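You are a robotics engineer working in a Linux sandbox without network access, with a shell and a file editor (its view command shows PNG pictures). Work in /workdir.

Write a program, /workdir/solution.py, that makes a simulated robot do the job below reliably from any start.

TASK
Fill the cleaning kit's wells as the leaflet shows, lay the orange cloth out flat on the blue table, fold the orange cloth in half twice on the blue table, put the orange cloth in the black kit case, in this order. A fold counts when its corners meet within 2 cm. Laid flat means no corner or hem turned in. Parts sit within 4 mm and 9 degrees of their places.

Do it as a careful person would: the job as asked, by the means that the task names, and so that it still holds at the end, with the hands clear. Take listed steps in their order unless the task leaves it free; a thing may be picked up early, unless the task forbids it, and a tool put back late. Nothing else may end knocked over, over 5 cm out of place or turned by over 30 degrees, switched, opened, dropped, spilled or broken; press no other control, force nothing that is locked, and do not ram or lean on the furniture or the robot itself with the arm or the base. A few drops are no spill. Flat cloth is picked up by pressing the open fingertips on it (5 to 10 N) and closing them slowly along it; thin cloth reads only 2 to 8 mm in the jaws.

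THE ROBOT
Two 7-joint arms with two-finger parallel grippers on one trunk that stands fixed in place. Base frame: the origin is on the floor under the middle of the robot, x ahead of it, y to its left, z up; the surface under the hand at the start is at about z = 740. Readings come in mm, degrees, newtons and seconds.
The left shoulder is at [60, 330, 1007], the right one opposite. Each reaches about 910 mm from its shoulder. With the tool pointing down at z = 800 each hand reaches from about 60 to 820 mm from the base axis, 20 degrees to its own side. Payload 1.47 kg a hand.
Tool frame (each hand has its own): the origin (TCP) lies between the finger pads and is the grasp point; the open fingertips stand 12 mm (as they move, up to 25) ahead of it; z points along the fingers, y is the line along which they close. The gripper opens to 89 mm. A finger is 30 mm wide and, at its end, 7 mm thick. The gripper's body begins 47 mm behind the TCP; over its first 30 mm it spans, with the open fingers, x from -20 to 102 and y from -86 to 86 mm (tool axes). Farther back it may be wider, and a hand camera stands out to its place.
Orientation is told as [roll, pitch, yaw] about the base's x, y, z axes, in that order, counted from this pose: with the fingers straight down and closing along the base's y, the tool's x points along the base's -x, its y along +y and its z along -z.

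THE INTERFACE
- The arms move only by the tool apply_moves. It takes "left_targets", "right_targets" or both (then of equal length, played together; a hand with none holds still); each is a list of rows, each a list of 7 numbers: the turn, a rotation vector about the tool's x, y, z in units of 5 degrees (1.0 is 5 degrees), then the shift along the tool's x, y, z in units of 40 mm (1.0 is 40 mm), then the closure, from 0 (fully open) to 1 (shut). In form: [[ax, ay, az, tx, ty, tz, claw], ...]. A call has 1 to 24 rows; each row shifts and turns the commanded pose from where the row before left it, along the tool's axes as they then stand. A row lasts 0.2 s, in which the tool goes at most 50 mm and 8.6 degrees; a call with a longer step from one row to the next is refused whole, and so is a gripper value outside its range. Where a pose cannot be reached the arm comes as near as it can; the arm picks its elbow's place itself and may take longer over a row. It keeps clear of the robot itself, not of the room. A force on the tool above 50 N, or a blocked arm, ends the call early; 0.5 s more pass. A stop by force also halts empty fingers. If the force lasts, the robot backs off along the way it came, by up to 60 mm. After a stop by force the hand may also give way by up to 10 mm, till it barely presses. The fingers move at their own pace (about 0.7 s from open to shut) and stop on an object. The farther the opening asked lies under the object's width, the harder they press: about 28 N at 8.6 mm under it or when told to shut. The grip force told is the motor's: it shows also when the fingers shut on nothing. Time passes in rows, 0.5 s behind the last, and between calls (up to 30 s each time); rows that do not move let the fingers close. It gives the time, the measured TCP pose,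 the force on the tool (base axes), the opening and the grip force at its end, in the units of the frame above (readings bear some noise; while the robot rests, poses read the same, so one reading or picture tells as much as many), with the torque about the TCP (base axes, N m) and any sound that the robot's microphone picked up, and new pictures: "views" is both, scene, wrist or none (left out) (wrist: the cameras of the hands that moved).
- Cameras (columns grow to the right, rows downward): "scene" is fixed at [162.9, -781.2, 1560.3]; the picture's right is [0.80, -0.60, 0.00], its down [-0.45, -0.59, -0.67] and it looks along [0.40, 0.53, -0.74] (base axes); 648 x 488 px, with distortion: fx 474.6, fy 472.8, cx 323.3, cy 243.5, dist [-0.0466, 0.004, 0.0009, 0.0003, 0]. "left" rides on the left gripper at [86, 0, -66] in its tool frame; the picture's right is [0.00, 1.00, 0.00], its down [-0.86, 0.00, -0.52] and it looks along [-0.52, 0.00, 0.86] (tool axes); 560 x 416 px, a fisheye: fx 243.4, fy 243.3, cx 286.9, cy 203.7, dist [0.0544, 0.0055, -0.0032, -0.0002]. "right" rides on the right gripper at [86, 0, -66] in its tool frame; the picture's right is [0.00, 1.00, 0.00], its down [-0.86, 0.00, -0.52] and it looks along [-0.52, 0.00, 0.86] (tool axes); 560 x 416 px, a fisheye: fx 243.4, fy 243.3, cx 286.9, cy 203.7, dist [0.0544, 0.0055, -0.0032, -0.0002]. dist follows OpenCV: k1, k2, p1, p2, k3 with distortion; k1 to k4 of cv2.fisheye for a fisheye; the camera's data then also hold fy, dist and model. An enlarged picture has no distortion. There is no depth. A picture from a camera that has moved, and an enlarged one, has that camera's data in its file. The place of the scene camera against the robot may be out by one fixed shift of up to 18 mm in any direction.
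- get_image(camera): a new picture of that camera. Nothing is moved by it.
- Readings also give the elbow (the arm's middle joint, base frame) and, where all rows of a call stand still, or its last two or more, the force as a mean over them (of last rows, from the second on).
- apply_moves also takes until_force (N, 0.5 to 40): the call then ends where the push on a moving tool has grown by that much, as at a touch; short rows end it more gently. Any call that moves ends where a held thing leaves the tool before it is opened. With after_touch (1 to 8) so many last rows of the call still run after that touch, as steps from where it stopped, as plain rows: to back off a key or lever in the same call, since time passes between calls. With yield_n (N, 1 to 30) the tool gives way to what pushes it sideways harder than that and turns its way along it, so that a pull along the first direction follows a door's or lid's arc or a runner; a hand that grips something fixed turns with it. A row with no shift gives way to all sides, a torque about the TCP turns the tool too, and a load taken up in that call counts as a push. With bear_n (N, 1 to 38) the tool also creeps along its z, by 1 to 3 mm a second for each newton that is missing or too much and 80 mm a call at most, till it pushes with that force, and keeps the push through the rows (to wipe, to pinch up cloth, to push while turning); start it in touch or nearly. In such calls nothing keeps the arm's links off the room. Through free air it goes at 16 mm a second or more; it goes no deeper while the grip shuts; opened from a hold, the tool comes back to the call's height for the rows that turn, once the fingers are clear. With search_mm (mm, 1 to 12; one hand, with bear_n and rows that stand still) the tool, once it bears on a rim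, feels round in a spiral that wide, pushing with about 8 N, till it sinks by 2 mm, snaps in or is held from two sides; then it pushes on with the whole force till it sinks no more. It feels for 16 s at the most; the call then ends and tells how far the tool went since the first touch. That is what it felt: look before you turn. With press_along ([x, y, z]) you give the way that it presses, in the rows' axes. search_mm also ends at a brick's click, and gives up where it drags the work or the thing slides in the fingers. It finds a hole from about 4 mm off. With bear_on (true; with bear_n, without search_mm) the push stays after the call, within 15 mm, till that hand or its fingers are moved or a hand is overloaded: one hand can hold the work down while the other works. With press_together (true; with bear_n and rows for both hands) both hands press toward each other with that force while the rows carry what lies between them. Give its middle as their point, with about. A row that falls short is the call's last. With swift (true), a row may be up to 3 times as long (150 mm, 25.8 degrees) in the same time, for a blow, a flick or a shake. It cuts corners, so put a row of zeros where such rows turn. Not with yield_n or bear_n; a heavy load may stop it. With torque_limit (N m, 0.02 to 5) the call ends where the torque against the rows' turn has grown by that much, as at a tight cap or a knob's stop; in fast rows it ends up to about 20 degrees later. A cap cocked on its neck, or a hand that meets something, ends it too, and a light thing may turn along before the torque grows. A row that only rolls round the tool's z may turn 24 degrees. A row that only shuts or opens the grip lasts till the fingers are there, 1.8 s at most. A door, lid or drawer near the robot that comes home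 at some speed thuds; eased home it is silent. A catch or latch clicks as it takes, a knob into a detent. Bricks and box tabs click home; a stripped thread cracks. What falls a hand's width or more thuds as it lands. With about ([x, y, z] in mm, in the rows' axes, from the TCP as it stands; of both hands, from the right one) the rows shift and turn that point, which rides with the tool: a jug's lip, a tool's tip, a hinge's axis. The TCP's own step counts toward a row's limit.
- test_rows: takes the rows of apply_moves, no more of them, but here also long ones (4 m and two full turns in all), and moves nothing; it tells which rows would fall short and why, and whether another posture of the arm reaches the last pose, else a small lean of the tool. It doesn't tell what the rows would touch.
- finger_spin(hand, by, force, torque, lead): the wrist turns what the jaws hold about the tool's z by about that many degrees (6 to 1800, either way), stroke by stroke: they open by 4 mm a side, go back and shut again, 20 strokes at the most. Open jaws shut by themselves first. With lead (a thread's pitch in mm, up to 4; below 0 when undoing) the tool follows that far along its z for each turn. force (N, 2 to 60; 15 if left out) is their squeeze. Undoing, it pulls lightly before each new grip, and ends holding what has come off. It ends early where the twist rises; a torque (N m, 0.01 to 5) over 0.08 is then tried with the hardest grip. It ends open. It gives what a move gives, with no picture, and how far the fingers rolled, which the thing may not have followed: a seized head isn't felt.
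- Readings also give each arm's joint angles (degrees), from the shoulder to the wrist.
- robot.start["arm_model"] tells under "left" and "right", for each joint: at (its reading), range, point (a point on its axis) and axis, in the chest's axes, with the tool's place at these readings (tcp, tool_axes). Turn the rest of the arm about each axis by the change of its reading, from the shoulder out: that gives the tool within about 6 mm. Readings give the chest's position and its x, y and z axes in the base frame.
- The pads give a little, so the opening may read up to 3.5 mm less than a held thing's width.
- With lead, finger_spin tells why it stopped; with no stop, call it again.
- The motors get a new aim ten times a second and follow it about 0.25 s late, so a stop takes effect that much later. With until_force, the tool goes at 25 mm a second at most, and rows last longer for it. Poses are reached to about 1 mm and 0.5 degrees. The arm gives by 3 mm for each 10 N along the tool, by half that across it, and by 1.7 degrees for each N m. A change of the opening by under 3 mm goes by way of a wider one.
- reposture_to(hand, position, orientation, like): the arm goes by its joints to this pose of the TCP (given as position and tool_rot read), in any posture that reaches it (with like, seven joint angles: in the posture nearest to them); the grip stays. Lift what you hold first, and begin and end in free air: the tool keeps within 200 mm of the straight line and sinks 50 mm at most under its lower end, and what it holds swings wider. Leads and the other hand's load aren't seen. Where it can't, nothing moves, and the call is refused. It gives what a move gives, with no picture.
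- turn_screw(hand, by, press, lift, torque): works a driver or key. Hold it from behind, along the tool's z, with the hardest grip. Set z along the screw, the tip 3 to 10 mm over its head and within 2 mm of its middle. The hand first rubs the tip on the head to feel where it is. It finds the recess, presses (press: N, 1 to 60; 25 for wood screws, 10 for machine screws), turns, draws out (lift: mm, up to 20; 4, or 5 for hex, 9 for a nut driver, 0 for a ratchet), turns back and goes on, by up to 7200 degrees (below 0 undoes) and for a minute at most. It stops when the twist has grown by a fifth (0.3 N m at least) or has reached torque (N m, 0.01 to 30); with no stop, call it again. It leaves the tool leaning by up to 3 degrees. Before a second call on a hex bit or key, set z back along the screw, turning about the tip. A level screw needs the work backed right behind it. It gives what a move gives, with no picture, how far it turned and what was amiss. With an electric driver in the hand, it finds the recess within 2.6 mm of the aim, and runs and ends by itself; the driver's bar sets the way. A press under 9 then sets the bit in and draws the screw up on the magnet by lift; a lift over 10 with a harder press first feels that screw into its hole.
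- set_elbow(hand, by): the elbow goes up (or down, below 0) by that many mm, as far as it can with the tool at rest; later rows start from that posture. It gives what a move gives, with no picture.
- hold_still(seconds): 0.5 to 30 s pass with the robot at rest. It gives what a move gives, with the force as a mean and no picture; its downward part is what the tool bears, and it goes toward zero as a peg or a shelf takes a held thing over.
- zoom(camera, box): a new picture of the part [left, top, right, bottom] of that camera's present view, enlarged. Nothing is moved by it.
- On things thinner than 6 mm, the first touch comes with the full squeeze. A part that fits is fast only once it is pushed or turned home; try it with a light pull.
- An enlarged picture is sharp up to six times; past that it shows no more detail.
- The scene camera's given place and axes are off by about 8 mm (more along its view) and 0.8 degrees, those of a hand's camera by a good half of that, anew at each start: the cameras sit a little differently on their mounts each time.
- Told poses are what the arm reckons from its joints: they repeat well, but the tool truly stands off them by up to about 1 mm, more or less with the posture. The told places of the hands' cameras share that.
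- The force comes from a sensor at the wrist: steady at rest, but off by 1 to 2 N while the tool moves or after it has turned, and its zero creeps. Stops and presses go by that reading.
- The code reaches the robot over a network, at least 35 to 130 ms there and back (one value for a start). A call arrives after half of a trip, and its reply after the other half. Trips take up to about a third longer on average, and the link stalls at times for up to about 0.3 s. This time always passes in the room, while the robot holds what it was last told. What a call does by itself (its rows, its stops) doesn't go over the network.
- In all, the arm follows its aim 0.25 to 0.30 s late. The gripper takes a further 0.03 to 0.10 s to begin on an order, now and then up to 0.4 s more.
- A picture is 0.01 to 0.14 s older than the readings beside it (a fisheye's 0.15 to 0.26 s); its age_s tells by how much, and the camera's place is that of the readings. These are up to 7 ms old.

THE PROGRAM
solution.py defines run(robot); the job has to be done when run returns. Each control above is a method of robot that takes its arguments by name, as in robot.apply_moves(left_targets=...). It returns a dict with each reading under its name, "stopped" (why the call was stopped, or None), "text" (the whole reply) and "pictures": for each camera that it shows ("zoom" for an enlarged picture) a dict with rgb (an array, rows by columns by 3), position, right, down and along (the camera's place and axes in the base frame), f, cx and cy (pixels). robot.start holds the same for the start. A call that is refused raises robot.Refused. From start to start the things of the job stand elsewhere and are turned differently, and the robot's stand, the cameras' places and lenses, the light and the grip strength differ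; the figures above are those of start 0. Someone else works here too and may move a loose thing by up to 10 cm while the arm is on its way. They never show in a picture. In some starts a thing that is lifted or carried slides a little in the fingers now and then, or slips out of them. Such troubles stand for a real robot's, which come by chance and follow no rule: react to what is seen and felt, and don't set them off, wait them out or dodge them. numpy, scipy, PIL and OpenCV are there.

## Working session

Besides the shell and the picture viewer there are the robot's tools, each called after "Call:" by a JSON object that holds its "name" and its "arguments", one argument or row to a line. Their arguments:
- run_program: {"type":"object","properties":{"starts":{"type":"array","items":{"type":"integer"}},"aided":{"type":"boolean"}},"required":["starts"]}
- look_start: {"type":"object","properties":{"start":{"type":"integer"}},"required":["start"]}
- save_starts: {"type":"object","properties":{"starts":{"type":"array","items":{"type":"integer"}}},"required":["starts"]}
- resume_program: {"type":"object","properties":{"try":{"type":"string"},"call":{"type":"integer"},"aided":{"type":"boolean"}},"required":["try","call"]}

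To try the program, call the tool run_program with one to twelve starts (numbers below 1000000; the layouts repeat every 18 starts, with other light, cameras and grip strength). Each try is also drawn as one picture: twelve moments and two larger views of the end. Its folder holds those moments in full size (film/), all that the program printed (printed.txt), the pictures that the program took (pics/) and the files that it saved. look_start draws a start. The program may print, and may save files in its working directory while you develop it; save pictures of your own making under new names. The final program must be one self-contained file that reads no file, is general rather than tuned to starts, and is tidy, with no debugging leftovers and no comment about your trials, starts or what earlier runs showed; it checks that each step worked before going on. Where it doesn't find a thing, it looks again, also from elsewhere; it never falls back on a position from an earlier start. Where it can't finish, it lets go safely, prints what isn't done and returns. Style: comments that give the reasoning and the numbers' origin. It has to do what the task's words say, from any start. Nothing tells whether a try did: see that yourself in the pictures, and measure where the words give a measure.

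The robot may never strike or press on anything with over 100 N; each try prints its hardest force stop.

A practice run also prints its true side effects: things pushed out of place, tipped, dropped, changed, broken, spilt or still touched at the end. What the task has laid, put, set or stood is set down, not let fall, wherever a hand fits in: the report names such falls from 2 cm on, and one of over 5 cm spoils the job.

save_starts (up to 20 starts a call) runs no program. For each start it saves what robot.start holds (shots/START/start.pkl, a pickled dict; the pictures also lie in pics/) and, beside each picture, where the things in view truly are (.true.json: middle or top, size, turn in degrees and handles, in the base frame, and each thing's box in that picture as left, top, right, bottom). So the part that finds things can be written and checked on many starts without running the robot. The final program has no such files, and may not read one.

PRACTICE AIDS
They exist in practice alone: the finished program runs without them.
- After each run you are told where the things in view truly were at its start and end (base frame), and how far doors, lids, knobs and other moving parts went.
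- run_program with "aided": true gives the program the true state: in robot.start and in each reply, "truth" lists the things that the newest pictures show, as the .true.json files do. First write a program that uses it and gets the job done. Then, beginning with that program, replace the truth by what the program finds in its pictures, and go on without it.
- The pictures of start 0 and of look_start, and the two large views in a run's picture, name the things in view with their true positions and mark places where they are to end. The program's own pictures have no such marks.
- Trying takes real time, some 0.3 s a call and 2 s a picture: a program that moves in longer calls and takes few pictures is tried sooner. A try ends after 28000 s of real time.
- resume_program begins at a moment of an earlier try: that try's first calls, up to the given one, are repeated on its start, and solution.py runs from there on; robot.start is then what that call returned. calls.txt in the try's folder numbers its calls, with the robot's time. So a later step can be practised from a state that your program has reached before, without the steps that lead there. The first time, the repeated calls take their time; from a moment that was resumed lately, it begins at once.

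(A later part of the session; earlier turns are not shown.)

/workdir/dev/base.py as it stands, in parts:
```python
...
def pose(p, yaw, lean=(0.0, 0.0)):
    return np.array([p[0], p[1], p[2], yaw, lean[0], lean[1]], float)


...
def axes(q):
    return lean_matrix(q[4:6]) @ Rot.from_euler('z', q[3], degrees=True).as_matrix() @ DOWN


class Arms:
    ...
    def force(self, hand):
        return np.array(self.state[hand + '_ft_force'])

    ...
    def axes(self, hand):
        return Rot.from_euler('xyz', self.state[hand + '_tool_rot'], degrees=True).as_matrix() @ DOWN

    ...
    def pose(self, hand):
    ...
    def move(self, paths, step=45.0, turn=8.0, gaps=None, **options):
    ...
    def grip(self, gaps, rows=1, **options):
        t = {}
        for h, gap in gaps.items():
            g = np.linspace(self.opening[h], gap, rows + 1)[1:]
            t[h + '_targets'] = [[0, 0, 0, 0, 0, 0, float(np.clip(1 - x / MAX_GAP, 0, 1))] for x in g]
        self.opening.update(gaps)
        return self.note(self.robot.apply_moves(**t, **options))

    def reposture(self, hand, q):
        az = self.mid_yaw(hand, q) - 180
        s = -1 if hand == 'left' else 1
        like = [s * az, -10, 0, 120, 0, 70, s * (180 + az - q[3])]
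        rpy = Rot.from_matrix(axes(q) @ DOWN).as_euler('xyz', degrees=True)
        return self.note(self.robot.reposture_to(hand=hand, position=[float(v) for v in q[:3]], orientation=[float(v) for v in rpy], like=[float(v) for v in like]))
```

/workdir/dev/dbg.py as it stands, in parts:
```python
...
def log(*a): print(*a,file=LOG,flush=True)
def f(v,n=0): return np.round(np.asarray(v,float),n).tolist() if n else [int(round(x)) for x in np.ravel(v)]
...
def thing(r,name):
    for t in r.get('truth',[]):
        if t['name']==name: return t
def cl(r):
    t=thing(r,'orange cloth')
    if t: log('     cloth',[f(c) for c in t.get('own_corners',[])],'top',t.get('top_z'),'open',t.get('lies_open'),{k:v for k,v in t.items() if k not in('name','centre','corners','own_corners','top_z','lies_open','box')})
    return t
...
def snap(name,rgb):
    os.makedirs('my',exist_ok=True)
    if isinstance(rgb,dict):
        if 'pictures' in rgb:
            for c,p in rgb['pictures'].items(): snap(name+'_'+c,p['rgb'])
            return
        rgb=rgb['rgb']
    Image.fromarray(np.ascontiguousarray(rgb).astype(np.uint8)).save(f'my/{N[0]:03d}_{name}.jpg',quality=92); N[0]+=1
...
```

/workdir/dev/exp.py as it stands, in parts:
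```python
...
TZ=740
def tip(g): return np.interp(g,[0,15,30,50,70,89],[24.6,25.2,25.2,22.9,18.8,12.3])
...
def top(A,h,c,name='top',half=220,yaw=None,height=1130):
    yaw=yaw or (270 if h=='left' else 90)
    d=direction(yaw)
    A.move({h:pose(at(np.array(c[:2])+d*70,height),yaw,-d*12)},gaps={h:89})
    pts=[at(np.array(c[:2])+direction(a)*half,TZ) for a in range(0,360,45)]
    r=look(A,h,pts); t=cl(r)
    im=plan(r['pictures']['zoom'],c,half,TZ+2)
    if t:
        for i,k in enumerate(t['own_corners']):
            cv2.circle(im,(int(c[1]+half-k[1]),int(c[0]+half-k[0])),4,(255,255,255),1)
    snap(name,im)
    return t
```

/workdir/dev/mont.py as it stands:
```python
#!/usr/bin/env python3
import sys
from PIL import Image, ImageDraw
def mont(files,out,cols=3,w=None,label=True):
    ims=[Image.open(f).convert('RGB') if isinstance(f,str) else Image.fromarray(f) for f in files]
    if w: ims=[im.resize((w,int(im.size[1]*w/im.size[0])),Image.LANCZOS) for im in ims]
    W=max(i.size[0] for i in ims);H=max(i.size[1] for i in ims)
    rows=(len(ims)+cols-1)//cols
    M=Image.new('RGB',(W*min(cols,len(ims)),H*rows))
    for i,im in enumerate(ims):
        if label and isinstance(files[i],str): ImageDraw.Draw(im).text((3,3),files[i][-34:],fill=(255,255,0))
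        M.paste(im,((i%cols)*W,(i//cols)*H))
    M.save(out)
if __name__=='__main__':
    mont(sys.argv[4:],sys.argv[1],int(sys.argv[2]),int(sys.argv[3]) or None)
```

Call:
{"name": "resume_program", "arguments": {
  "try": "009_start13",
  "call": 82,
  "aided": true
}}

```text
start 13: the program ran to its end; ended at 257 s after 46 calls; force stops 0; side effects: none; picture: runs/010_start13/film.png
truly, at the start (base frame, mm): solvent bottle middle [734.0, -360.0, 784.0], turned -19.0 degrees; swab tube middle [709.0, -275.0, 781.0], turned -146.0 degrees; reel cleaner middle [648.0, -148.0, 776.0], turned -14.0 degrees; orange cloth middle [532.0, 209.0, 759.0], its own corners [[461.0, 274.0, 749.0], [522.0, 207.0, 743.0], [490.0, 161.0, 756.0], [592.0, 310.0, 741.0]], 27% lying open; blue table top [680.0, 0.0, 740.0], turned -90.0 degrees; black kit case top [490.0, -254.0, 744.0], turned -90.0 degrees
truly, at the end (base frame, mm): solvent bottle middle [734.0, -360.0, 784.0], turned -19.0 degrees; swab tube middle [709.0, -275.0, 781.0], turned -146.0 degrees; reel cleaner middle [648.0, -148.0, 776.0], turned -14.0 degrees; orange cloth middle [480.0, 55.0, 745.0], its own corners [[411.0, -15.0, 741.0], [444.0, -24.0, 741.0], [416.0, -22.0, 742.0], [413.0, -11.0, 761.0]], 27% lying open; blue table top [680.0, 0.0, 740.0], turned -90.0 degrees; black kit case top [490.0, -254.0, 744.0], turned -90.0 degrees; black kit case middle [490.0, -290.0, 755.0], turned -90.0 degrees
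```

```bash
cd /workdir; R=$(ls -d runs/* | tail -1); cat $R/log.txt | cut -c1-130; dev/mont.py pics/a.png 4 400 $R/my/*.jpg
```

```text
     cloth [[347, -76, 741], [349, -76, 743], [344, -80, 745], [349, -62, 760]] top 761.0 open 0.26 {}
wait 133.8 88.8 [450, -41, 1130] [[347, -76, 741], [349, -76, 743], [344, -80, 745], [349, -62, 760]] 761.0
over 202.1 2.9 [361, -64, 778] [[347, -76, 741], [349, -76, 743], [344, -80, 744], [346, -69, 752]] 760.0
[106s/205.6]  l [362, -65, 769, 180, 0, 0] gap 2.9 F [-1.8, 0.8, 8.0] j [42, 24, 10, 122, -8, 34, 58] 
up12_8 206.9 2.9 [362, -64, 805] [[347, -77, 741], [350, -77, 742], [344, -81, 743], [348, -64, 757]] 759.0
[126s/213.0]  l [363, -68, 769, 180, 0, -1] gap 2.9 F [-3.7, 4.4, 25.2] j [42, 24, 10, 122, -8, 34, 58] 
up12_25 214.3 2.9 [361, -64, 794] [[348, -77, 741], [351, -78, 742], [345, -82, 743], [348, -65, 757]] 758.0
[141s/218.4]  l [364, -57, 768, 180, 0, -1] gap 3.2 F [-4.4, 4.2, 25.3] j [42, 23, 10, 124, -7, 33, 57] 
up22_25 219.8 2.9 [362, -54, 795] [[348, -79, 741], [351, -79, 742], [345, -83, 743], [347, -67, 760]] 760.0
[155s/224.1]  l [363, -39, 769, 180, 0, 0] gap 3.2 F [-3.7, 3.8, 23.8] j [40, 21, 10, 127, -7, 33, 56] 
up40_25 225.4 2.9 [360, -36, 794] [[349, -80, 741], [352, -80, 742], [346, -84, 743], [347, -67, 759]] 759.0
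[171s/229.9]  l [364, -76, 768, 180, 0, 0] gap 3.2 F [-4.3, 4.9, 26.8] j [43, 25, 10, 120, -8, 35, 59] 
up4_25 231.2 2.9 [362, -72, 794] [[349, -80, 741], [352, -80, 742], [346, -84, 743], [347, -67, 758]] 758.0
touch 234.7 50.9 [411, -69, 766] [[350, -80, 741], [352, -80, 742], [346, -84, 743], [347, -67, 758]] 758.0
shut 238.4 4.8 [412, -47, 768] [[357, -80, 741], [373, -78, 753], [360, -76, 773], [353, -56, 771]] 773.0
hang 241.6 3.2 [411, 15, 934] [[357, -77, 741], [395, -27, 896], [352, -3, 937], [349, 20, 931]] 938.0
laid 250.1 3.2 [472, 13, 774] [[413, -16, 742], [450, -22, 742], [425, -18, 766], [413, 7, 777]] 778.0
open 251.9 49.9 [472, -9, 774] [[411, -15, 741], [444, -24, 742], [415, -24, 748], [412, -10, 764]] 764.0
up 253.5 49.9 [471, -8, 824] [[411, -15, 741], [444, -24, 741], [416, -22, 742], [413, -11, 761]] 762.0
     cloth [[411, -15, 741], [444, -24, 741], [416, -22, 742], [413, -11, 761]] top 762.0 open 0.27 {}
```

View /workdir/pics/a.png

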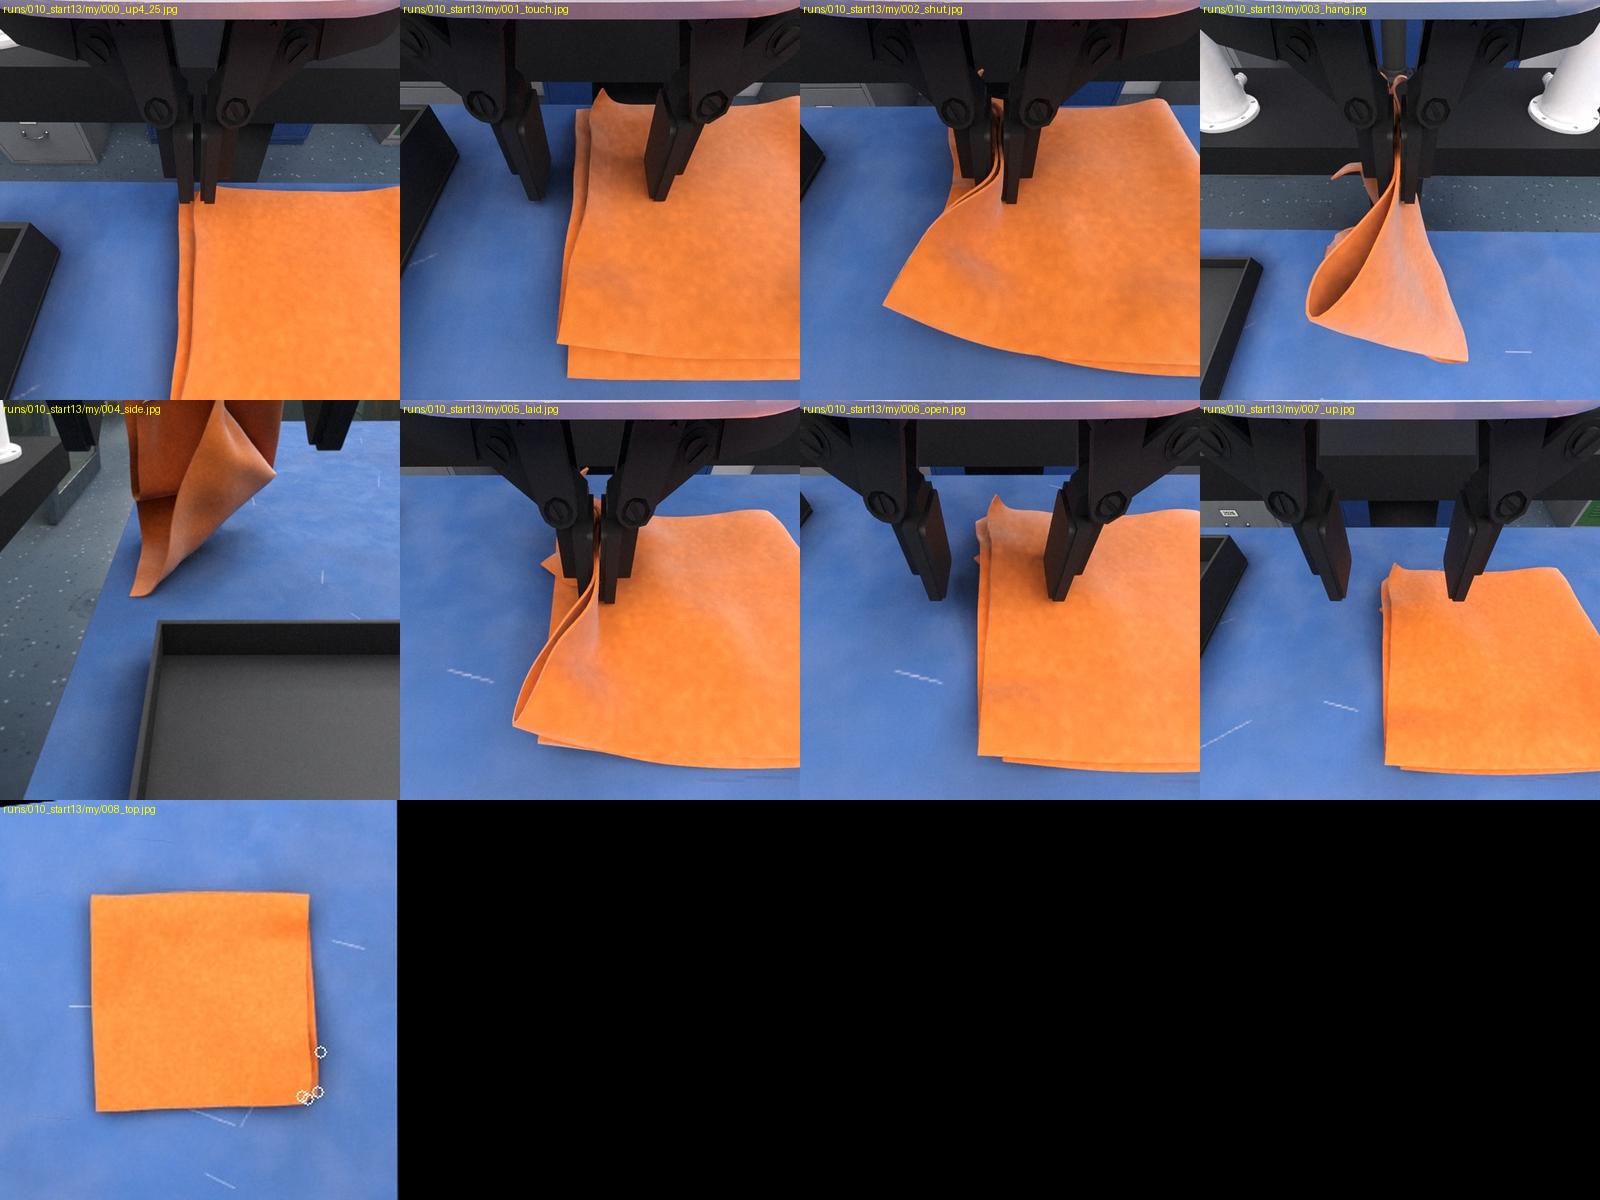

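```bash
cd /workdir
cat > solution.py <<'EOF'
import sys; sys.path.insert(0,'/workdir/dev')
from exp import *
def run(robot):
    A=Arms(robot)
    A.reposture('left',pose([500,300,1000],45)); A.reposture('right',pose([500,-100,1000],315))
    c=cl(robot.get_image(camera='left'))
    K=np.array(c['own_corners'])
    def own(name,pic=True,h='left'):
        r=robot.zoom(camera=h,box=[120,110,450,350]); 
        if pic: snap(name,r['pictures']['zoom']['rgb'][::-1,::-1])
        c=thing(r,'orange cloth'); log(name,A.state['clock'],[A.gap(h) for h in HANDS],f(A.tcp(h)),f(A.force(h)),[f(k) for k in c['own_corners']],c['top_z']); return c
    Y={'left':45,'right':315}; g=58
    P={'left':K[2,:2]+[-21,-21],'right':K[1,:2]+[-21,21]}
    A.move({h:[pose(at(P[h],850),Y[h]),pose(at(P[h],TZ+8+tip(g)),Y[h])] for h in HANDS},gaps={h:g for h in HANDS})
    A.grip({h:g for h in HANDS},rows=6,bear_n=5); own('touch',0)
    A.grip({h:0 for h in HANDS},rows=12,bear_n=7); own('shut')
    S={h:A.pose(h) for h in HANDS}
    W=[(620,850),(500,1020),(370,1080),(350,1050),(400,990),(600,800),(650,770),(652,767)]
    path={h:[pose([x,S[h][1],z],Y[h]) for x,z in W] for h in HANDS}
    A.move({h:p[:4] for h,p in path.items()},step=30); own('hang')
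    A.move({h:p[4:] for h,p in path.items()},step=25); own('laid')
    A.grip({h:60 for h in HANDS},rows=5); own('open',0)
    A.move({h:A.pose(h)+[0,0,60,0,0,0] for h in HANDS},step=15); own('up')
    A.move({'left':pose([500,300,1000],270),'right':pose([500,-200,1000],90)})
    c=top(A,'left',[520,70],half=190); K=np.array(c['own_corners'])
    Y={'left':270,'right':90}; g=55
    P={'left':K[2,:2]+[-36+g/2,-58],'right':K[1,:2]+[-36+g/2,58]}
    A.move({h:[pose(at(P[h],850),Y[h]),pose(at(P[h],TZ+8+tip(g)),Y[h])] for h in HANDS},gaps={h:g for h in HANDS})
    A.grip({h:g for h in HANDS},rows=6,bear_n=5)
    A.move({h:A.pose(h)+[-g/2,0,0,0,0,0] for h in HANDS},step=2.5,gaps={h:0 for h in HANDS},bear_n=7); own('shut')
    S={h:A.pose(h) for h in HANDS}
    E={'left':np.array([K[0,0]+38,S['left'][1]]),'right':np.array([K[0,0]+38,S['right'][1]])}
    path={h:[pose(at(S[h][:2]+(E[h]-S[h][:2])*(1-np.cos(t))/2,TZ+25+9+80*np.sin(t)),Y[h]) for t in np.linspace(0,np.pi,13)[1:]] for h in HANDS}
    A.move(path,step=16); own('over')
    A.move({h:A.pose(h)+[-25,0,0,0,0,0] for h in HANDS},step=5,gaps={h:50 for h in HANDS}); own('open',0)
    A.move({h:A.pose(h)+[0,0,40,0,0,0] for h in HANDS},step=15); own('up')
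    A.move({'left':pose([400,300,1000],270),'right':pose([400,-300,1000],90)})
    c=top(A,'left',[450,70],half=180); K=np.array(c['own_corners'])
    h='left'; xm=K[0,0]+66; y=180
    p=np.array([xm,K[0,1]+36-g/2])
    A.move({h:[pose(at(p,850),y),pose(at(p,TZ+10+tip(g)),y)]},gaps={h:g})
    A.grip({h:g},rows=6,bear_n=5)
    A.move({h:A.pose(h)+[0,g/2,0,0,0,0]},step=2.5,gaps={h:0},bear_n=7); A.grip({h:0}); own('shut')
    S=A.pose(h); E=np.array([xm,K[2,1]-38])
    path=[pose(at(S[:2]+(E-S[:2])*(1-np.cos(t))/2,TZ+25+12+75*np.sin(t)),y) for t in np.linspace(0,np.pi,13)[1:]]
    A.move({h:path},step=16); own('over')
    A.move({h:A.pose(h)+[0,25,0,0,0,0]},step=5,gaps={h:50})
    A.move({h:A.pose(h)+[0,0,50,0,0,0]},step=15); c=own('up'); K=np.array(c['own_corners'])
    p=np.array([xm-6,K[2,1]-62]); g=80
    A.move({h:[pose(at(p,820),y),pose(at(p,TZ+14+tip(g)),y)]},gaps={h:g})
    A.grip({h:g},rows=6,bear_n=5); own('touch',0)
    A.grip({h:0},rows=20,bear_n=7); own('shut')
    A.move({h:A.pose(h)+[0,0,90,0,0,0]},step=15); own('hang')
    A.move({h:[pose(at(p+[60,0],860),y),pose(at(p+[60,0],775),y)]},step=15); own('down',0)
    A.grip({h:80},rows=14,bear_n=3); own('open')
    A.move({h:A.pose(h)+[0,0,50,0,0,0]},step=15); own('up')
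    top(A,'left',p+[60,0],half=140)
EOF
```

```text
(no output)
```

Call:
{"name": "resume_program", "arguments": {
  "try": "006_start13",
  "call": 36,
  "aided": true
}}

```text
start 13: the program ran to its end; ended at 176 s after 61 calls; force stops 0; side effects: none; picture: runs/011_start13/film.png
truly, at the start (base frame, mm): solvent bottle middle [734.0, -360.0, 784.0], turned -19.0 degrees; swab tube middle [709.0, -275.0, 781.0], turned -146.0 degrees; reel cleaner middle [648.0, -148.0, 776.0], turned -14.0 degrees; orange cloth middle [532.0, 209.0, 759.0], its own corners [[461.0, 274.0, 749.0], [522.0, 207.0, 743.0], [490.0, 161.0, 756.0], [592.0, 310.0, 741.0]], 27% lying open; blue table top [680.0, 0.0, 740.0], turned -90.0 degrees; black kit case top [490.0, -254.0, 744.0], turned -90.0 degrees
truly, at the end (base frame, mm): solvent bottle middle [734.0, -360.0, 784.0], turned -19.0 degrees; swab tube middle [709.0, -275.0, 781.0], turned -146.0 degrees; reel cleaner middle [648.0, -148.0, 776.0], turned -14.0 degrees; orange cloth middle [495.0, 128.0, 747.0], its own corners [[405.0, -45.0, 741.0], [490.0, 210.0, 741.0], [690.0, 186.0, 751.0], [413.0, 236.0, 741.0]], 50% lying open; blue table top [680.0, 0.0, 740.0], turned -90.0 degrees; black kit case top [490.0, -254.0, 744.0], turned -90.0 degrees
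```

```bash
cd /workdir; R=$(ls -d runs/* | tail -1); cat $R/log.txt | cut -c1-140; dev/mont.py pics/a.png 6 320 $R/my/*.jpg
```

```text
     cloth [[361, -77, 741], [657, -72, 747], [657, 222, 741], [371, 204, 741]] top 752.0 open 0.98 {}
touch 83.0 [58.9, 58.4] [637, 201, 763] [-1, -1, 5] [[361, -77, 741], [659, -72, 746], [658, 222, 741], [371, 204, 741]] 752.0
shut 93.2 [4.8, 4.0] [638, 198, 766] [-1, -3, 8] [[385, -84, 741], [667, -61, 742], [657, 215, 758], [386, 207, 741]] 765.0
hang 94.5 [2.4, 0.0] [629, 202, 801] [0, -1, 0] [[387, -82, 741], [681, -39, 745], [652, 218, 800], [390, 207, 741]] 807.0
laid 101.8 [2.4, 0.0] [653, 196, 768] [0, -1, 2] [[405, -45, 741], [489, 210, 741], [671, 214, 760], [412, 235, 741]] 789.0
open 109.2 [59.5, 60.0] [653, 196, 768] [0, -1, 0] [[405, -45, 741], [490, 210, 741], [687, 191, 754], [413, 236, 741]] 789.0
up 111.0 [59.5, 60.0] [653, 196, 828] [-1, -1, 1] [[405, -45, 741], [490, 210, 741], [690, 186, 751], [413, 236, 741]] 789.0
     cloth [[405, -45, 741], [490, 210, 741], [690, 186, 751], [413, 236, 741]] top 789.0 open 0.5 {}
shut 134.3 [0.0, 0.0] [640, 118, 830] [-1, -1, 0] [[405, -45, 741], [490, 210, 741], [690, 186, 751], [413, 236, 741]] 789.0
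over 138.3 [0.0, 0.0] [592, 117, 832] [0, -1, 0] [[405, -45, 741], [490, 210, 741], [690, 186, 751], [413, 236, 741]] 789.0
open 140.1 [49.9, 49.9] [566, 118, 831] [0, 0, 0] [[405, -45, 741], [490, 210, 741], [690, 186, 751], [413, 236, 741]] 789.0
up 141.5 [49.9, 49.9] [567, 118, 871] [0, 0, 0] [[405, -45, 741], [490, 210, 741], [690, 186, 751], [413, 236, 741]] 789.0
     cloth [[405, -45, 741], [490, 210, 741], [690, 186, 751], [413, 236, 741]] top 789.0 open 0.5 {}
shut 152.6 [0.0, 49.9] [469, -30, 879] [0, 0, 0] [[405, -45, 741], [490, 210, 741], [690, 186, 751], [413, 236, 741]] 789.0
over 154.5 [0.0, 49.9] [469, -30, 879] [0, 0, 0] [[405, -45, 741], [490, 210, 741], [690, 186, 751], [413, 236, 741]] 789.0
up 158.1 [50.4, 49.9] [469, -9, 929] [0, 0, 0] [[405, -45, 741], [490, 210, 741], [690, 186, 751], [413, 236, 741]] 789.0
touch 161.7 [80.3, 49.9] [468, 8, 906] [0, 0, 0] [[405, -45, 741], [490, 210, 741], [690, 186, 751], [413, 236, 741]] 789.0
shut 162.9 [76.5, 49.9] [468, 8, 904] [0, 0, 0] [[405, -45, 741], [490, 210, 741], [690, 186, 751], [413, 236, 741]] 789.0
hang 164.9 [0.0, 49.9] [468, 9, 994] [0, 0, 0] [[405, -45, 741], [490, 210, 741], [690, 186, 751], [413, 236, 741]] 789.0
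down 167.7 [0.0, 49.9] [496, 66, 927] [0, 0, 0] [[405, -45, 741], [490, 210, 741], [690, 186, 751], [413, 236, 741]] 789.0
open 170.8 [46.1, 49.9] [496, 67, 915] [0, 0, 0] [[405, -45, 741], [490, 210, 741], [690, 186, 751], [413, 236, 741]] 789.0
up 172.4 [80.0, 49.9] [496, 67, 965] [0, -1, 0] [[405, -45, 741], [490, 210, 741], [690, 186, 751], [413, 236, 741]] 789.0
     cloth [[405, -45, 741], [490, 210, 741], [690, 186, 751], [413, 236, 741]] top 789.0 open 0.5 {}
```

View /workdir/pics/a.png

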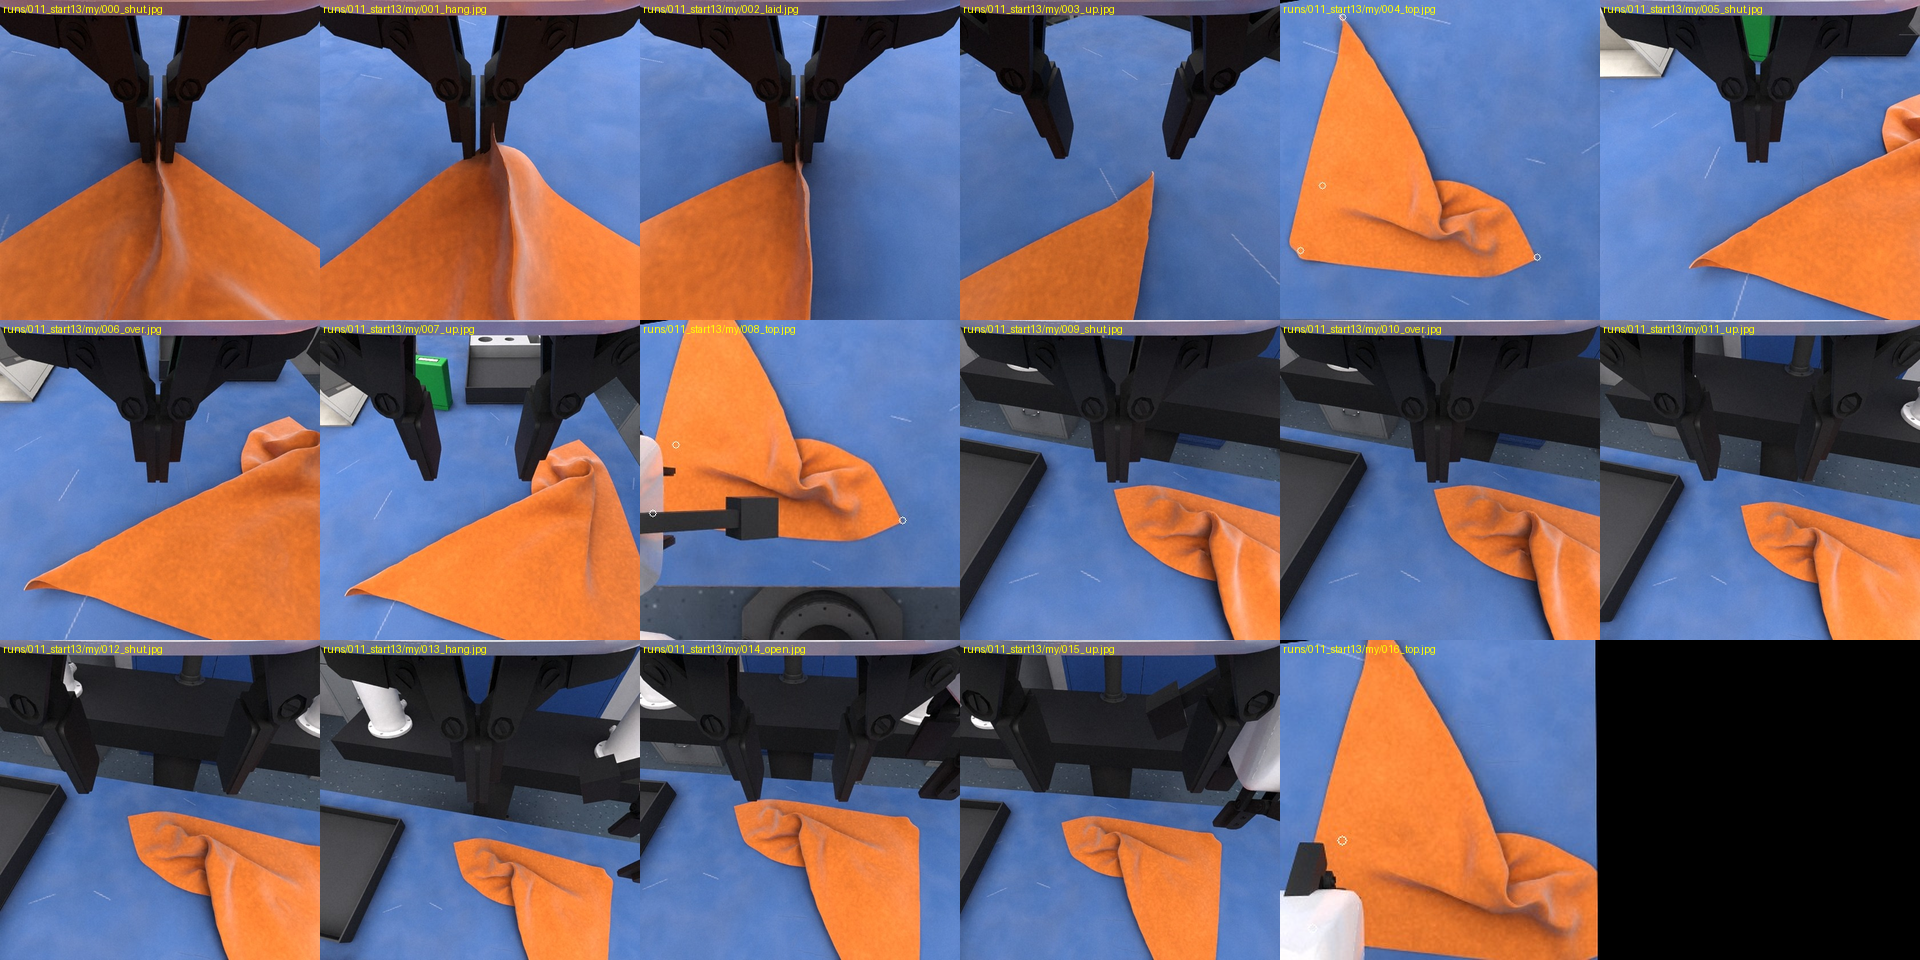

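```bash
cd /workdir
python3 - <<'EOF'
s=open('solution.py').read()
a=s.index("    Y={'left':45"); b=s.index("    A.move({'left':pose([500,300,1000],270)")
s=s[:a]+'''    Y={'left':270,'right':90}; g=55
    P={'left':K[2,:2]+[-36+g/2,-52],'right':K[1,:2]+[-36+g/2,52]}
    A.move({h:[pose(at(P[h],850),Y[h]),pose(at(P[h],TZ+8+tip(g)),Y[h])] for h in HANDS},gaps={h:g for h in HANDS})
    A.grip({h:g for h in HANDS},rows=6,bear_n=5)
    A.move({h:A.pose(h)+[-g/2,0,0,0,0,0] for h in HANDS},step=2.5,gaps={h:0 for h in HANDS},bear_n=7); A.grip({h:0 for h in HANDS}); own('shut')
    S={h:A.pose(h) for h in HANDS}
    W=[(600,850),(480,1020),(480,1060),(680,1060),(700,1040),(660,990),(470,810),(420,780),(405,772)]
    path={h:[pose([x,S[h][1],z],Y[h]) for x,z in W] for h in HANDS}
    A.move({h:p[:4] for h,p in path.items()},step=30); own('hang')
    A.move({h:p[4:] for h,p in path.items()},step=25); own('laid')
    A.move({h:A.pose(h)+[-25,0,0,0,0,0] for h in HANDS},step=5,gaps={h:50 for h in HANDS}); own('open',0)
    A.move({h:A.pose(h)+[0,0,60,0,0,0] for h in HANDS},step=15); own('up')
'''+s[b:]
s=s.replace("pose([500,300,1000],45)","pose([500,300,1000],270)").replace("pose([500,-100,1000],315)","pose([500,-100,1000],90)")
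s=s.replace("c=top(A,'left',[520,70],half=190); K=np.array(c['own_corners'])","c=top(A,'left',[520,70],half=190); K=np.array(c['own_corners'])[[1,0,3,2]]")
s=s.replace("c=top(A,'left',[450,70],half=180); K=np.array(c['own_corners'])","c=top(A,'left',[450,70],half=180); K=np.array(c['own_corners'])[[1,0,3,2]]")
s=s.replace("c=own('up'); K=np.array(c['own_corners'])","c=own('up'); K=np.array(c['own_corners'])[[1,0,3,2]]")
s=s.replace("bear_n=7); own('shut')","bear_n=7); A.grip({h:0 for h in HANDS}); own('shut')")
open('solution.py','w').write(s)
EOF
```

```text
(no output)
```

Call:
{"name": "resume_program", "arguments": {
  "try": "006_start13",
  "call": 36,
  "aided": true
}}

```text
start 13: the program ran to its end; ended at 163 s after 59 calls; force stops 0; side effects: none; picture: runs/012_start13/film.png
truly, at the start (base frame, mm): solvent bottle middle [734.0, -360.0, 784.0], turned -19.0 degrees; swab tube middle [709.0, -275.0, 781.0], turned -146.0 degrees; reel cleaner middle [648.0, -148.0, 776.0], turned -14.0 degrees; orange cloth middle [532.0, 209.0, 759.0], its own corners [[461.0, 274.0, 749.0], [522.0, 207.0, 743.0], [490.0, 161.0, 756.0], [592.0, 310.0, 741.0]], 27% lying open; blue table top [680.0, 0.0, 740.0], turned -90.0 degrees; black kit case top [490.0, -254.0, 744.0], turned -90.0 degrees
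truly, at the end (base frame, mm): solvent bottle middle [734.0, -360.0, 784.0], turned -19.0 degrees; swab tube middle [709.0, -275.0, 781.0], turned -146.0 degrees; reel cleaner middle [648.0, -148.0, 776.0], turned -14.0 degrees; orange cloth middle [611.0, 81.0, 751.0], its own corners [[588.0, -36.0, 741.0], [628.0, -19.0, 781.0], [569.0, 228.0, 741.0], [642.0, 174.0, 741.0]], 30% lying open; blue table top [680.0, 0.0, 740.0], turned -90.0 degrees; black kit case top [490.0, -254.0, 744.0], turned -90.0 degrees; black kit case middle [490.0, -290.0, 755.0], turned -90.0 degrees; leaflet middle [886.0, -291.0, 873.0], turned -89.0 degrees
```

```bash
cd /workdir; R=$(ls -d runs/* | tail -1); cat $R/log.txt | cut -c1-140; dev/mont.py pics/a.png 6 320 $R/my/*.jpg
```

```text
     cloth [[361, -77, 741], [657, -72, 747], [657, 222, 741], [371, 204, 741]] top 752.0 open 0.98 {}
shut 85.2 [4.8, 2.4] [623, 170, 766] [2, -1, 6] [[374, -84, 741], [632, -48, 764], [639, 214, 749], [372, 203, 741]] 775.0
hang 89.6 [2.4, 2.4] [650, 170, 1056] [-1, 0, 0] [[577, -69, 786], [639, -49, 1049], [650, 220, 1032], [654, 195, 766]] 1059.0
laid 91.0 [2.4, 2.4] [666, 169, 1050] [0, -2, 0] [[582, -79, 784], [641, -50, 1049], [667, 220, 1027], [643, 192, 762]] 1059.0
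open 92.8 [49.9, 49.9] [642, 169, 1050] [0, 0, 0] [[587, -72, 741], [589, -15, 778], [597, 251, 741], [669, 180, 741]] 780.0
up 94.6 [49.9, 49.9] [642, 170, 1110] [0, -1, 0] [[587, -72, 741], [589, -15, 778], [597, 251, 741], [669, 180, 741]] 780.0
     cloth [[587, -72, 741], [589, -15, 778], [597, 251, 741], [669, 180, 741]] top 780.0 open 0.32 {}
shut 108.4 [4.0, 7.2] [636, 121, 768] [0, -2, 6] [[547, -69, 741], [557, -20, 760], [593, 245, 743], [658, 167, 741]] 788.0
over 112.9 [4.0, 3.5] [625, 123, 769] [-1, 0, 0] [[592, -35, 741], [626, -20, 763], [605, 241, 741], [641, 172, 741]] 790.0
open 114.7 [49.9, 50.4] [600, 124, 769] [0, -1, 0] [[590, -36, 741], [619, -21, 759], [569, 228, 741], [642, 174, 741]] 787.0
up 116.3 [49.9, 50.4] [600, 123, 809] [0, -1, 0] [[588, -36, 741], [629, -19, 781], [569, 228, 741], [642, 174, 741]] 787.0
     cloth [[588, -36, 741], [629, -18, 781], [569, 228, 741], [642, 174, 741]] top 787.0 open 0.3 {}
shut 132.0 [0.0, 50.4] [696, 16, 764] [0, -4, 6] [[588, -36, 741], [629, -18, 781], [569, 228, 741], [642, 174, 741]] 787.0
over 137.4 [0.0, 50.4] [695, 140, 772] [0, -1, 0] [[588, -36, 741], [629, -18, 781], [569, 228, 741], [642, 174, 741]] 787.0
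up 141.5 [49.9, 50.4] [695, 166, 822] [0, 0, 0] [[588, -36, 741], [629, -18, 781], [569, 228, 741], [642, 174, 741]] 787.0
touch 145.2 [80.3, 50.4] [690, 112, 755] [-1, 0, 3] [[588, -36, 741], [629, -19, 781], [569, 228, 741], [642, 174, 741]] 786.0
shut 150.0 [0.0, 0.0] [691, 112, 764] [0, 0, 3] [[588, -36, 741], [628, -19, 781], [569, 228, 741], [642, 174, 741]] 786.0
hang 152.0 [0.0, 0.0] [691, 112, 852] [0, 0, 0] [[588, -36, 741], [628, -19, 781], [569, 228, 741], [642, 174, 741]] 786.0
down 153.7 [0.0, 0.0] [744, 112, 860] [0, -1, 0] [[588, -36, 741], [628, -19, 781], [569, 228, 741], [642, 174, 741]] 786.0
open 160.3 [80.0, 0.0] [743, 112, 810] [0, 0, 0] [[588, -36, 741], [628, -19, 781], [569, 228, 741], [642, 174, 741]] 786.0
up 162.1 [80.0, 0.0] [743, 113, 860] [0, -1, 0] [[588, -36, 741], [628, -19, 781], [569, 228, 741], [642, 174, 741]] 786.0
     cloth [[588, -36, 741], [628, -19, 781], [569, 228, 741], [642, 174, 741]] top 786.0 open 0.3 {}
```

View /workdir/pics/a.png

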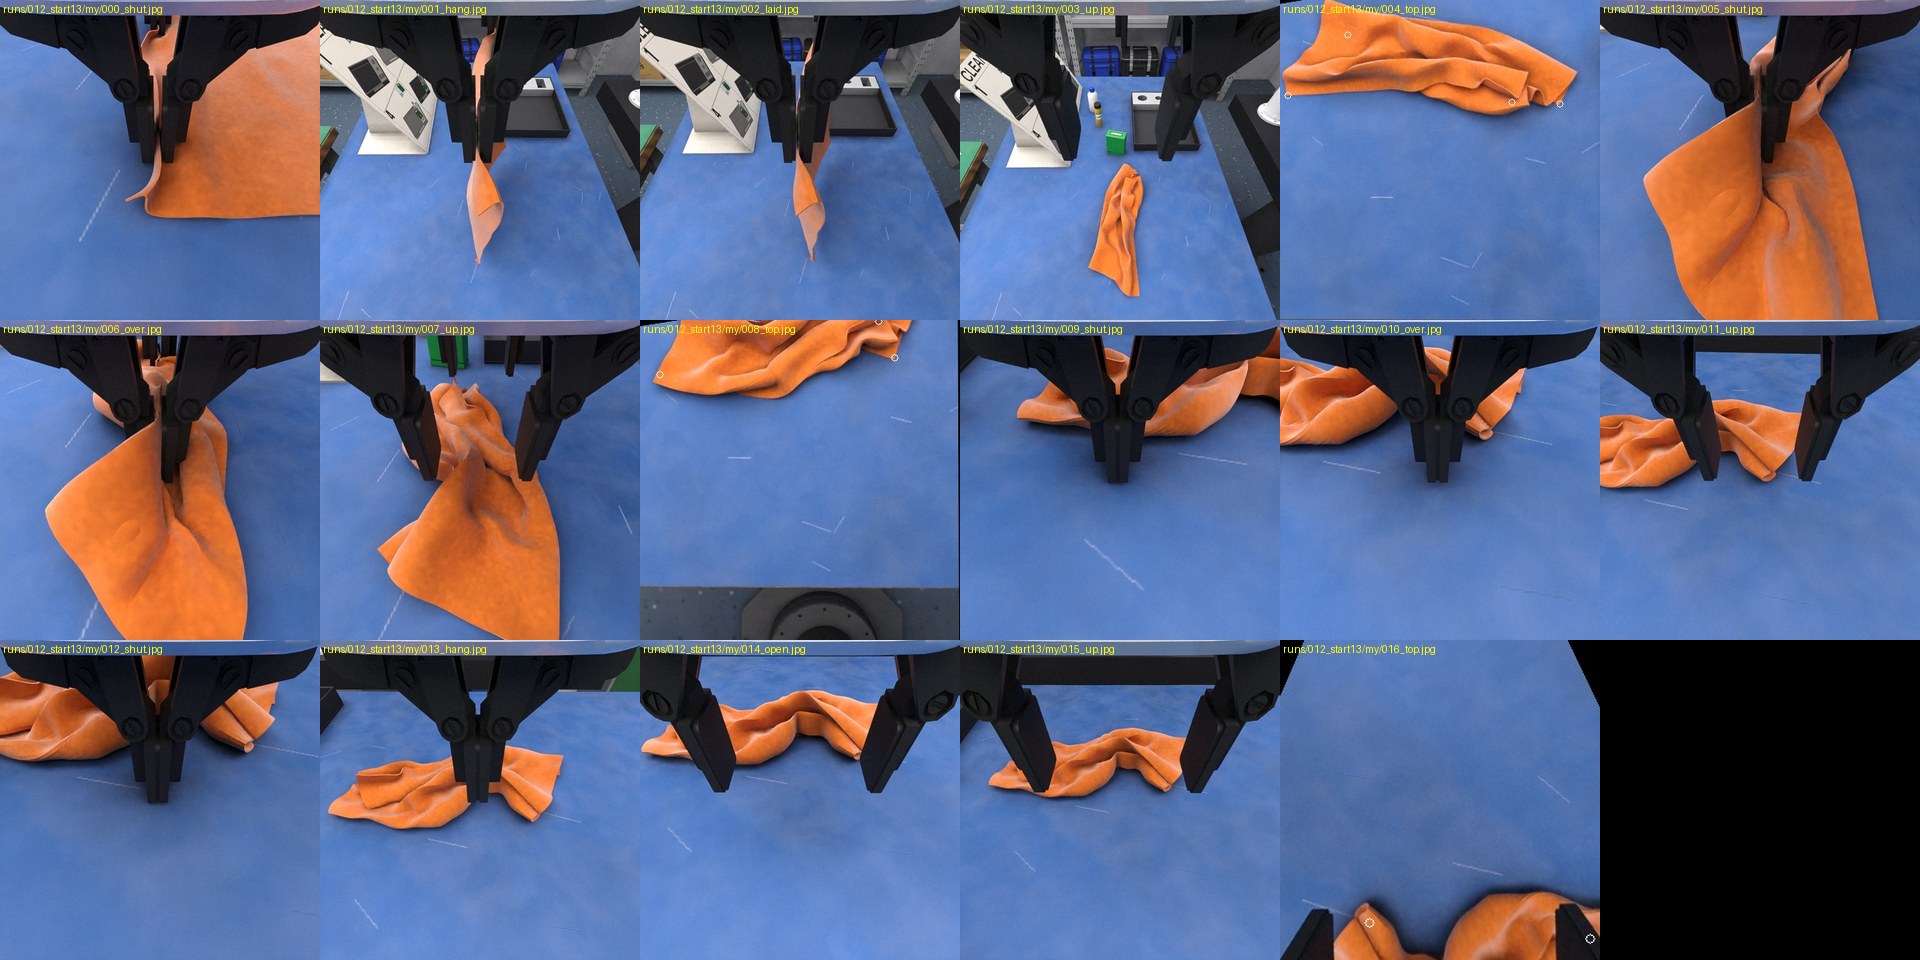

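```bash
cd /workdir
cat >> dev/base.py <<'EOF'

    def stretch(self, hand, q):
        z = axes(q)[:, 2]
        v = q[:3] - 247.0 * z - self.shoulder[hand]
        return float(np.hypot(v @ z, np.linalg.norm(v - (v @ z) * z) - 76.0))
EOF
python3 - <<'EOF'
s=open('solution.py').read()
s=s.replace("W=[(600,850),(480,1020),(480,1060),(680,1060),(700,1040),(660,990),(470,810),(420,780),(405,772)]","W=[(600,850,0),(480,1020,0),(480,1060,0),(690,1060,25),(715,1035,25),(680,990,20),(470,810,5),(420,780,0),(405,772,0)]")
s=s.replace("pose([x,S[h][1],z],Y[h]) for x,z in W","pose([x,S[h][1],z],Y[h],(l,0)) for x,z,l in W")
s=s.replace("        r=robot.zoom(camera=h,box=[120,110,450,350]); \n","        if A.state['stopped']: log(A.state['stopped']); raise SystemExit\n        r=robot.zoom(camera=h,box=[120,110,450,350]); \n")
open('solution.py','w').write(s)
EOF
```

```text
(no output)
```

Call:
{"name": "resume_program", "arguments": {
  "try": "006_start13",
  "call": 36,
  "aided": true
}}

```text
start 13: the program ran to its end; ended at 171 s after 59 calls; force stops 0; side effects: none; picture: runs/013_start13/film.png
truly, at the start (base frame, mm): solvent bottle middle [734.0, -360.0, 784.0], turned -19.0 degrees; swab tube middle [709.0, -275.0, 781.0], turned -146.0 degrees; reel cleaner middle [648.0, -148.0, 776.0], turned -14.0 degrees; orange cloth middle [532.0, 209.0, 759.0], its own corners [[461.0, 274.0, 749.0], [522.0, 207.0, 743.0], [490.0, 161.0, 756.0], [592.0, 310.0, 741.0]], 27% lying open; blue table top [680.0, 0.0, 740.0], turned -90.0 degrees; black kit case top [490.0, -254.0, 744.0], turned -90.0 degrees
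truly, at the end (base frame, mm): solvent bottle middle [734.0, -360.0, 784.0], turned -19.0 degrees; swab tube middle [709.0, -275.0, 781.0], turned -146.0 degrees; reel cleaner middle [648.0, -148.0, 776.0], turned -14.0 degrees; orange cloth middle [472.0, 128.0, 749.0], its own corners [[471.0, 156.0, 772.0], [391.0, 89.0, 742.0], [391.0, 215.0, 751.0], [384.0, 175.0, 750.0]], 32% lying open; blue table top [680.0, 0.0, 740.0], turned -90.0 degrees; black kit case top [490.0, -254.0, 744.0], turned -90.0 degrees; black kit case middle [490.0, -290.0, 755.0], turned -90.0 degrees
```

```bash
cd /workdir; R=$(ls -d runs/* | tail -1); cat $R/log.txt | cut -c1-140; dev/mont.py pics/a.png 6 320 $R/my/*.jpg
```

```text
     cloth [[361, -77, 741], [657, -72, 747], [657, 222, 741], [371, 204, 741]] top 752.0 open 0.98 {}
shut 85.5 [2.4, 2.4] [624, 170, 766] [1, 0, 6] [[372, -81, 741], [637, -48, 754], [641, 214, 746], [373, 205, 741]] 768.0
hang 91.0 [2.4, 2.4] [691, 170, 1055] [0, -1, 0] [[692, -79, 776], [699, -51, 1049], [698, 220, 1032], [724, 199, 769]] 1056.0
laid 96.8 [2.4, 2.4] [405, 171, 771] [0, -1, 0] [[655, -91, 741], [418, -49, 759], [412, 220, 751], [663, 194, 751]] 773.0
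open 98.7 [49.6, 49.9] [380, 171, 772] [-1, -1, 0] [[652, -93, 741], [368, -51, 758], [388, 220, 755], [662, 192, 751]] 758.0
up 100.3 [49.6, 49.9] [379, 171, 832] [0, -1, 0] [[652, -93, 741], [364, -60, 754], [389, 220, 755], [662, 192, 751]] 756.0
     cloth [[652, -93, 741], [364, -60, 754], [389, 220, 755], [662, 192, 751]] top 756.0 open 0.96 {}
shut 113.7 [4.8, 4.8] [630, 136, 766] [1, -1, 7] [[632, -87, 750], [366, -63, 754], [392, 222, 755], [657, 183, 750]] 757.0
over 119.3 [2.4, 2.4] [398, 136, 771] [0, -1, 0] [[414, -89, 750], [364, -65, 754], [393, 223, 754], [413, 181, 756]] 760.0
open 121.1 [49.9, 50.4] [373, 136, 771] [-1, -1, 0] [[380, -91, 758], [360, -65, 752], [386, 223, 748], [366, 191, 742]] 758.0
up 122.5 [49.9, 50.4] [373, 137, 811] [0, -1, 0] [[380, -91, 758], [360, -65, 752], [386, 223, 748], [366, 191, 742]] 758.0
     cloth [[380, -91, 758], [360, -65, 752], [386, 223, 748], [366, 191, 742]] top 758.0 open 0.51 {}
shut 137.3 [10.4, 50.4] [427, -31, 767] [0, -2, 8] [[394, -59, 755], [364, -50, 746], [385, 218, 748], [365, 187, 741]] 767.0
over 142.9 [10.4, 50.4] [424, 156, 774] [0, 0, 0] [[384, 131, 764], [341, -14, 741], [385, 218, 748], [365, 187, 741]] 778.0
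up 146.2 [49.9, 50.4] [424, 181, 824] [0, 0, 0] [[403, 150, 769], [341, -15, 741], [385, 219, 748], [365, 187, 741]] 778.0
touch 149.7 [80.3, 50.4] [420, 125, 763] [-1, 0, 4] [[411, 149, 750], [341, -13, 741], [387, 219, 749], [366, 188, 741]] 770.0
shut 156.4 [4.8, 0.0] [422, 124, 770] [0, 0, 6] [[408, 124, 756], [336, 28, 741], [387, 213, 749], [367, 185, 741]] 773.0
hang 158.5 [4.8, 0.0] [421, 125, 856] [0, 0, 0] [[406, 126, 843], [336, 85, 741], [389, 224, 748], [369, 195, 741]] 860.0
down 161.3 [4.8, 0.0] [480, 124, 776] [0, 0, 2] [[466, 124, 763], [386, 104, 742], [391, 215, 751], [384, 175, 751]] 779.0
open 165.2 [80.0, 0.0] [480, 124, 764] [0, 0, 0] [[470, 157, 762], [390, 84, 759], [391, 215, 751], [384, 175, 750]] 775.0
up 166.8 [80.0, 0.0] [480, 125, 814] [0, -1, 0] [[467, 158, 773], [389, 86, 742], [391, 215, 751], [384, 175, 750]] 806.0
     cloth [[471, 156, 772], [391, 89, 742], [391, 215, 751], [384, 175, 750]] top 778.0 open 0.32 {}
```

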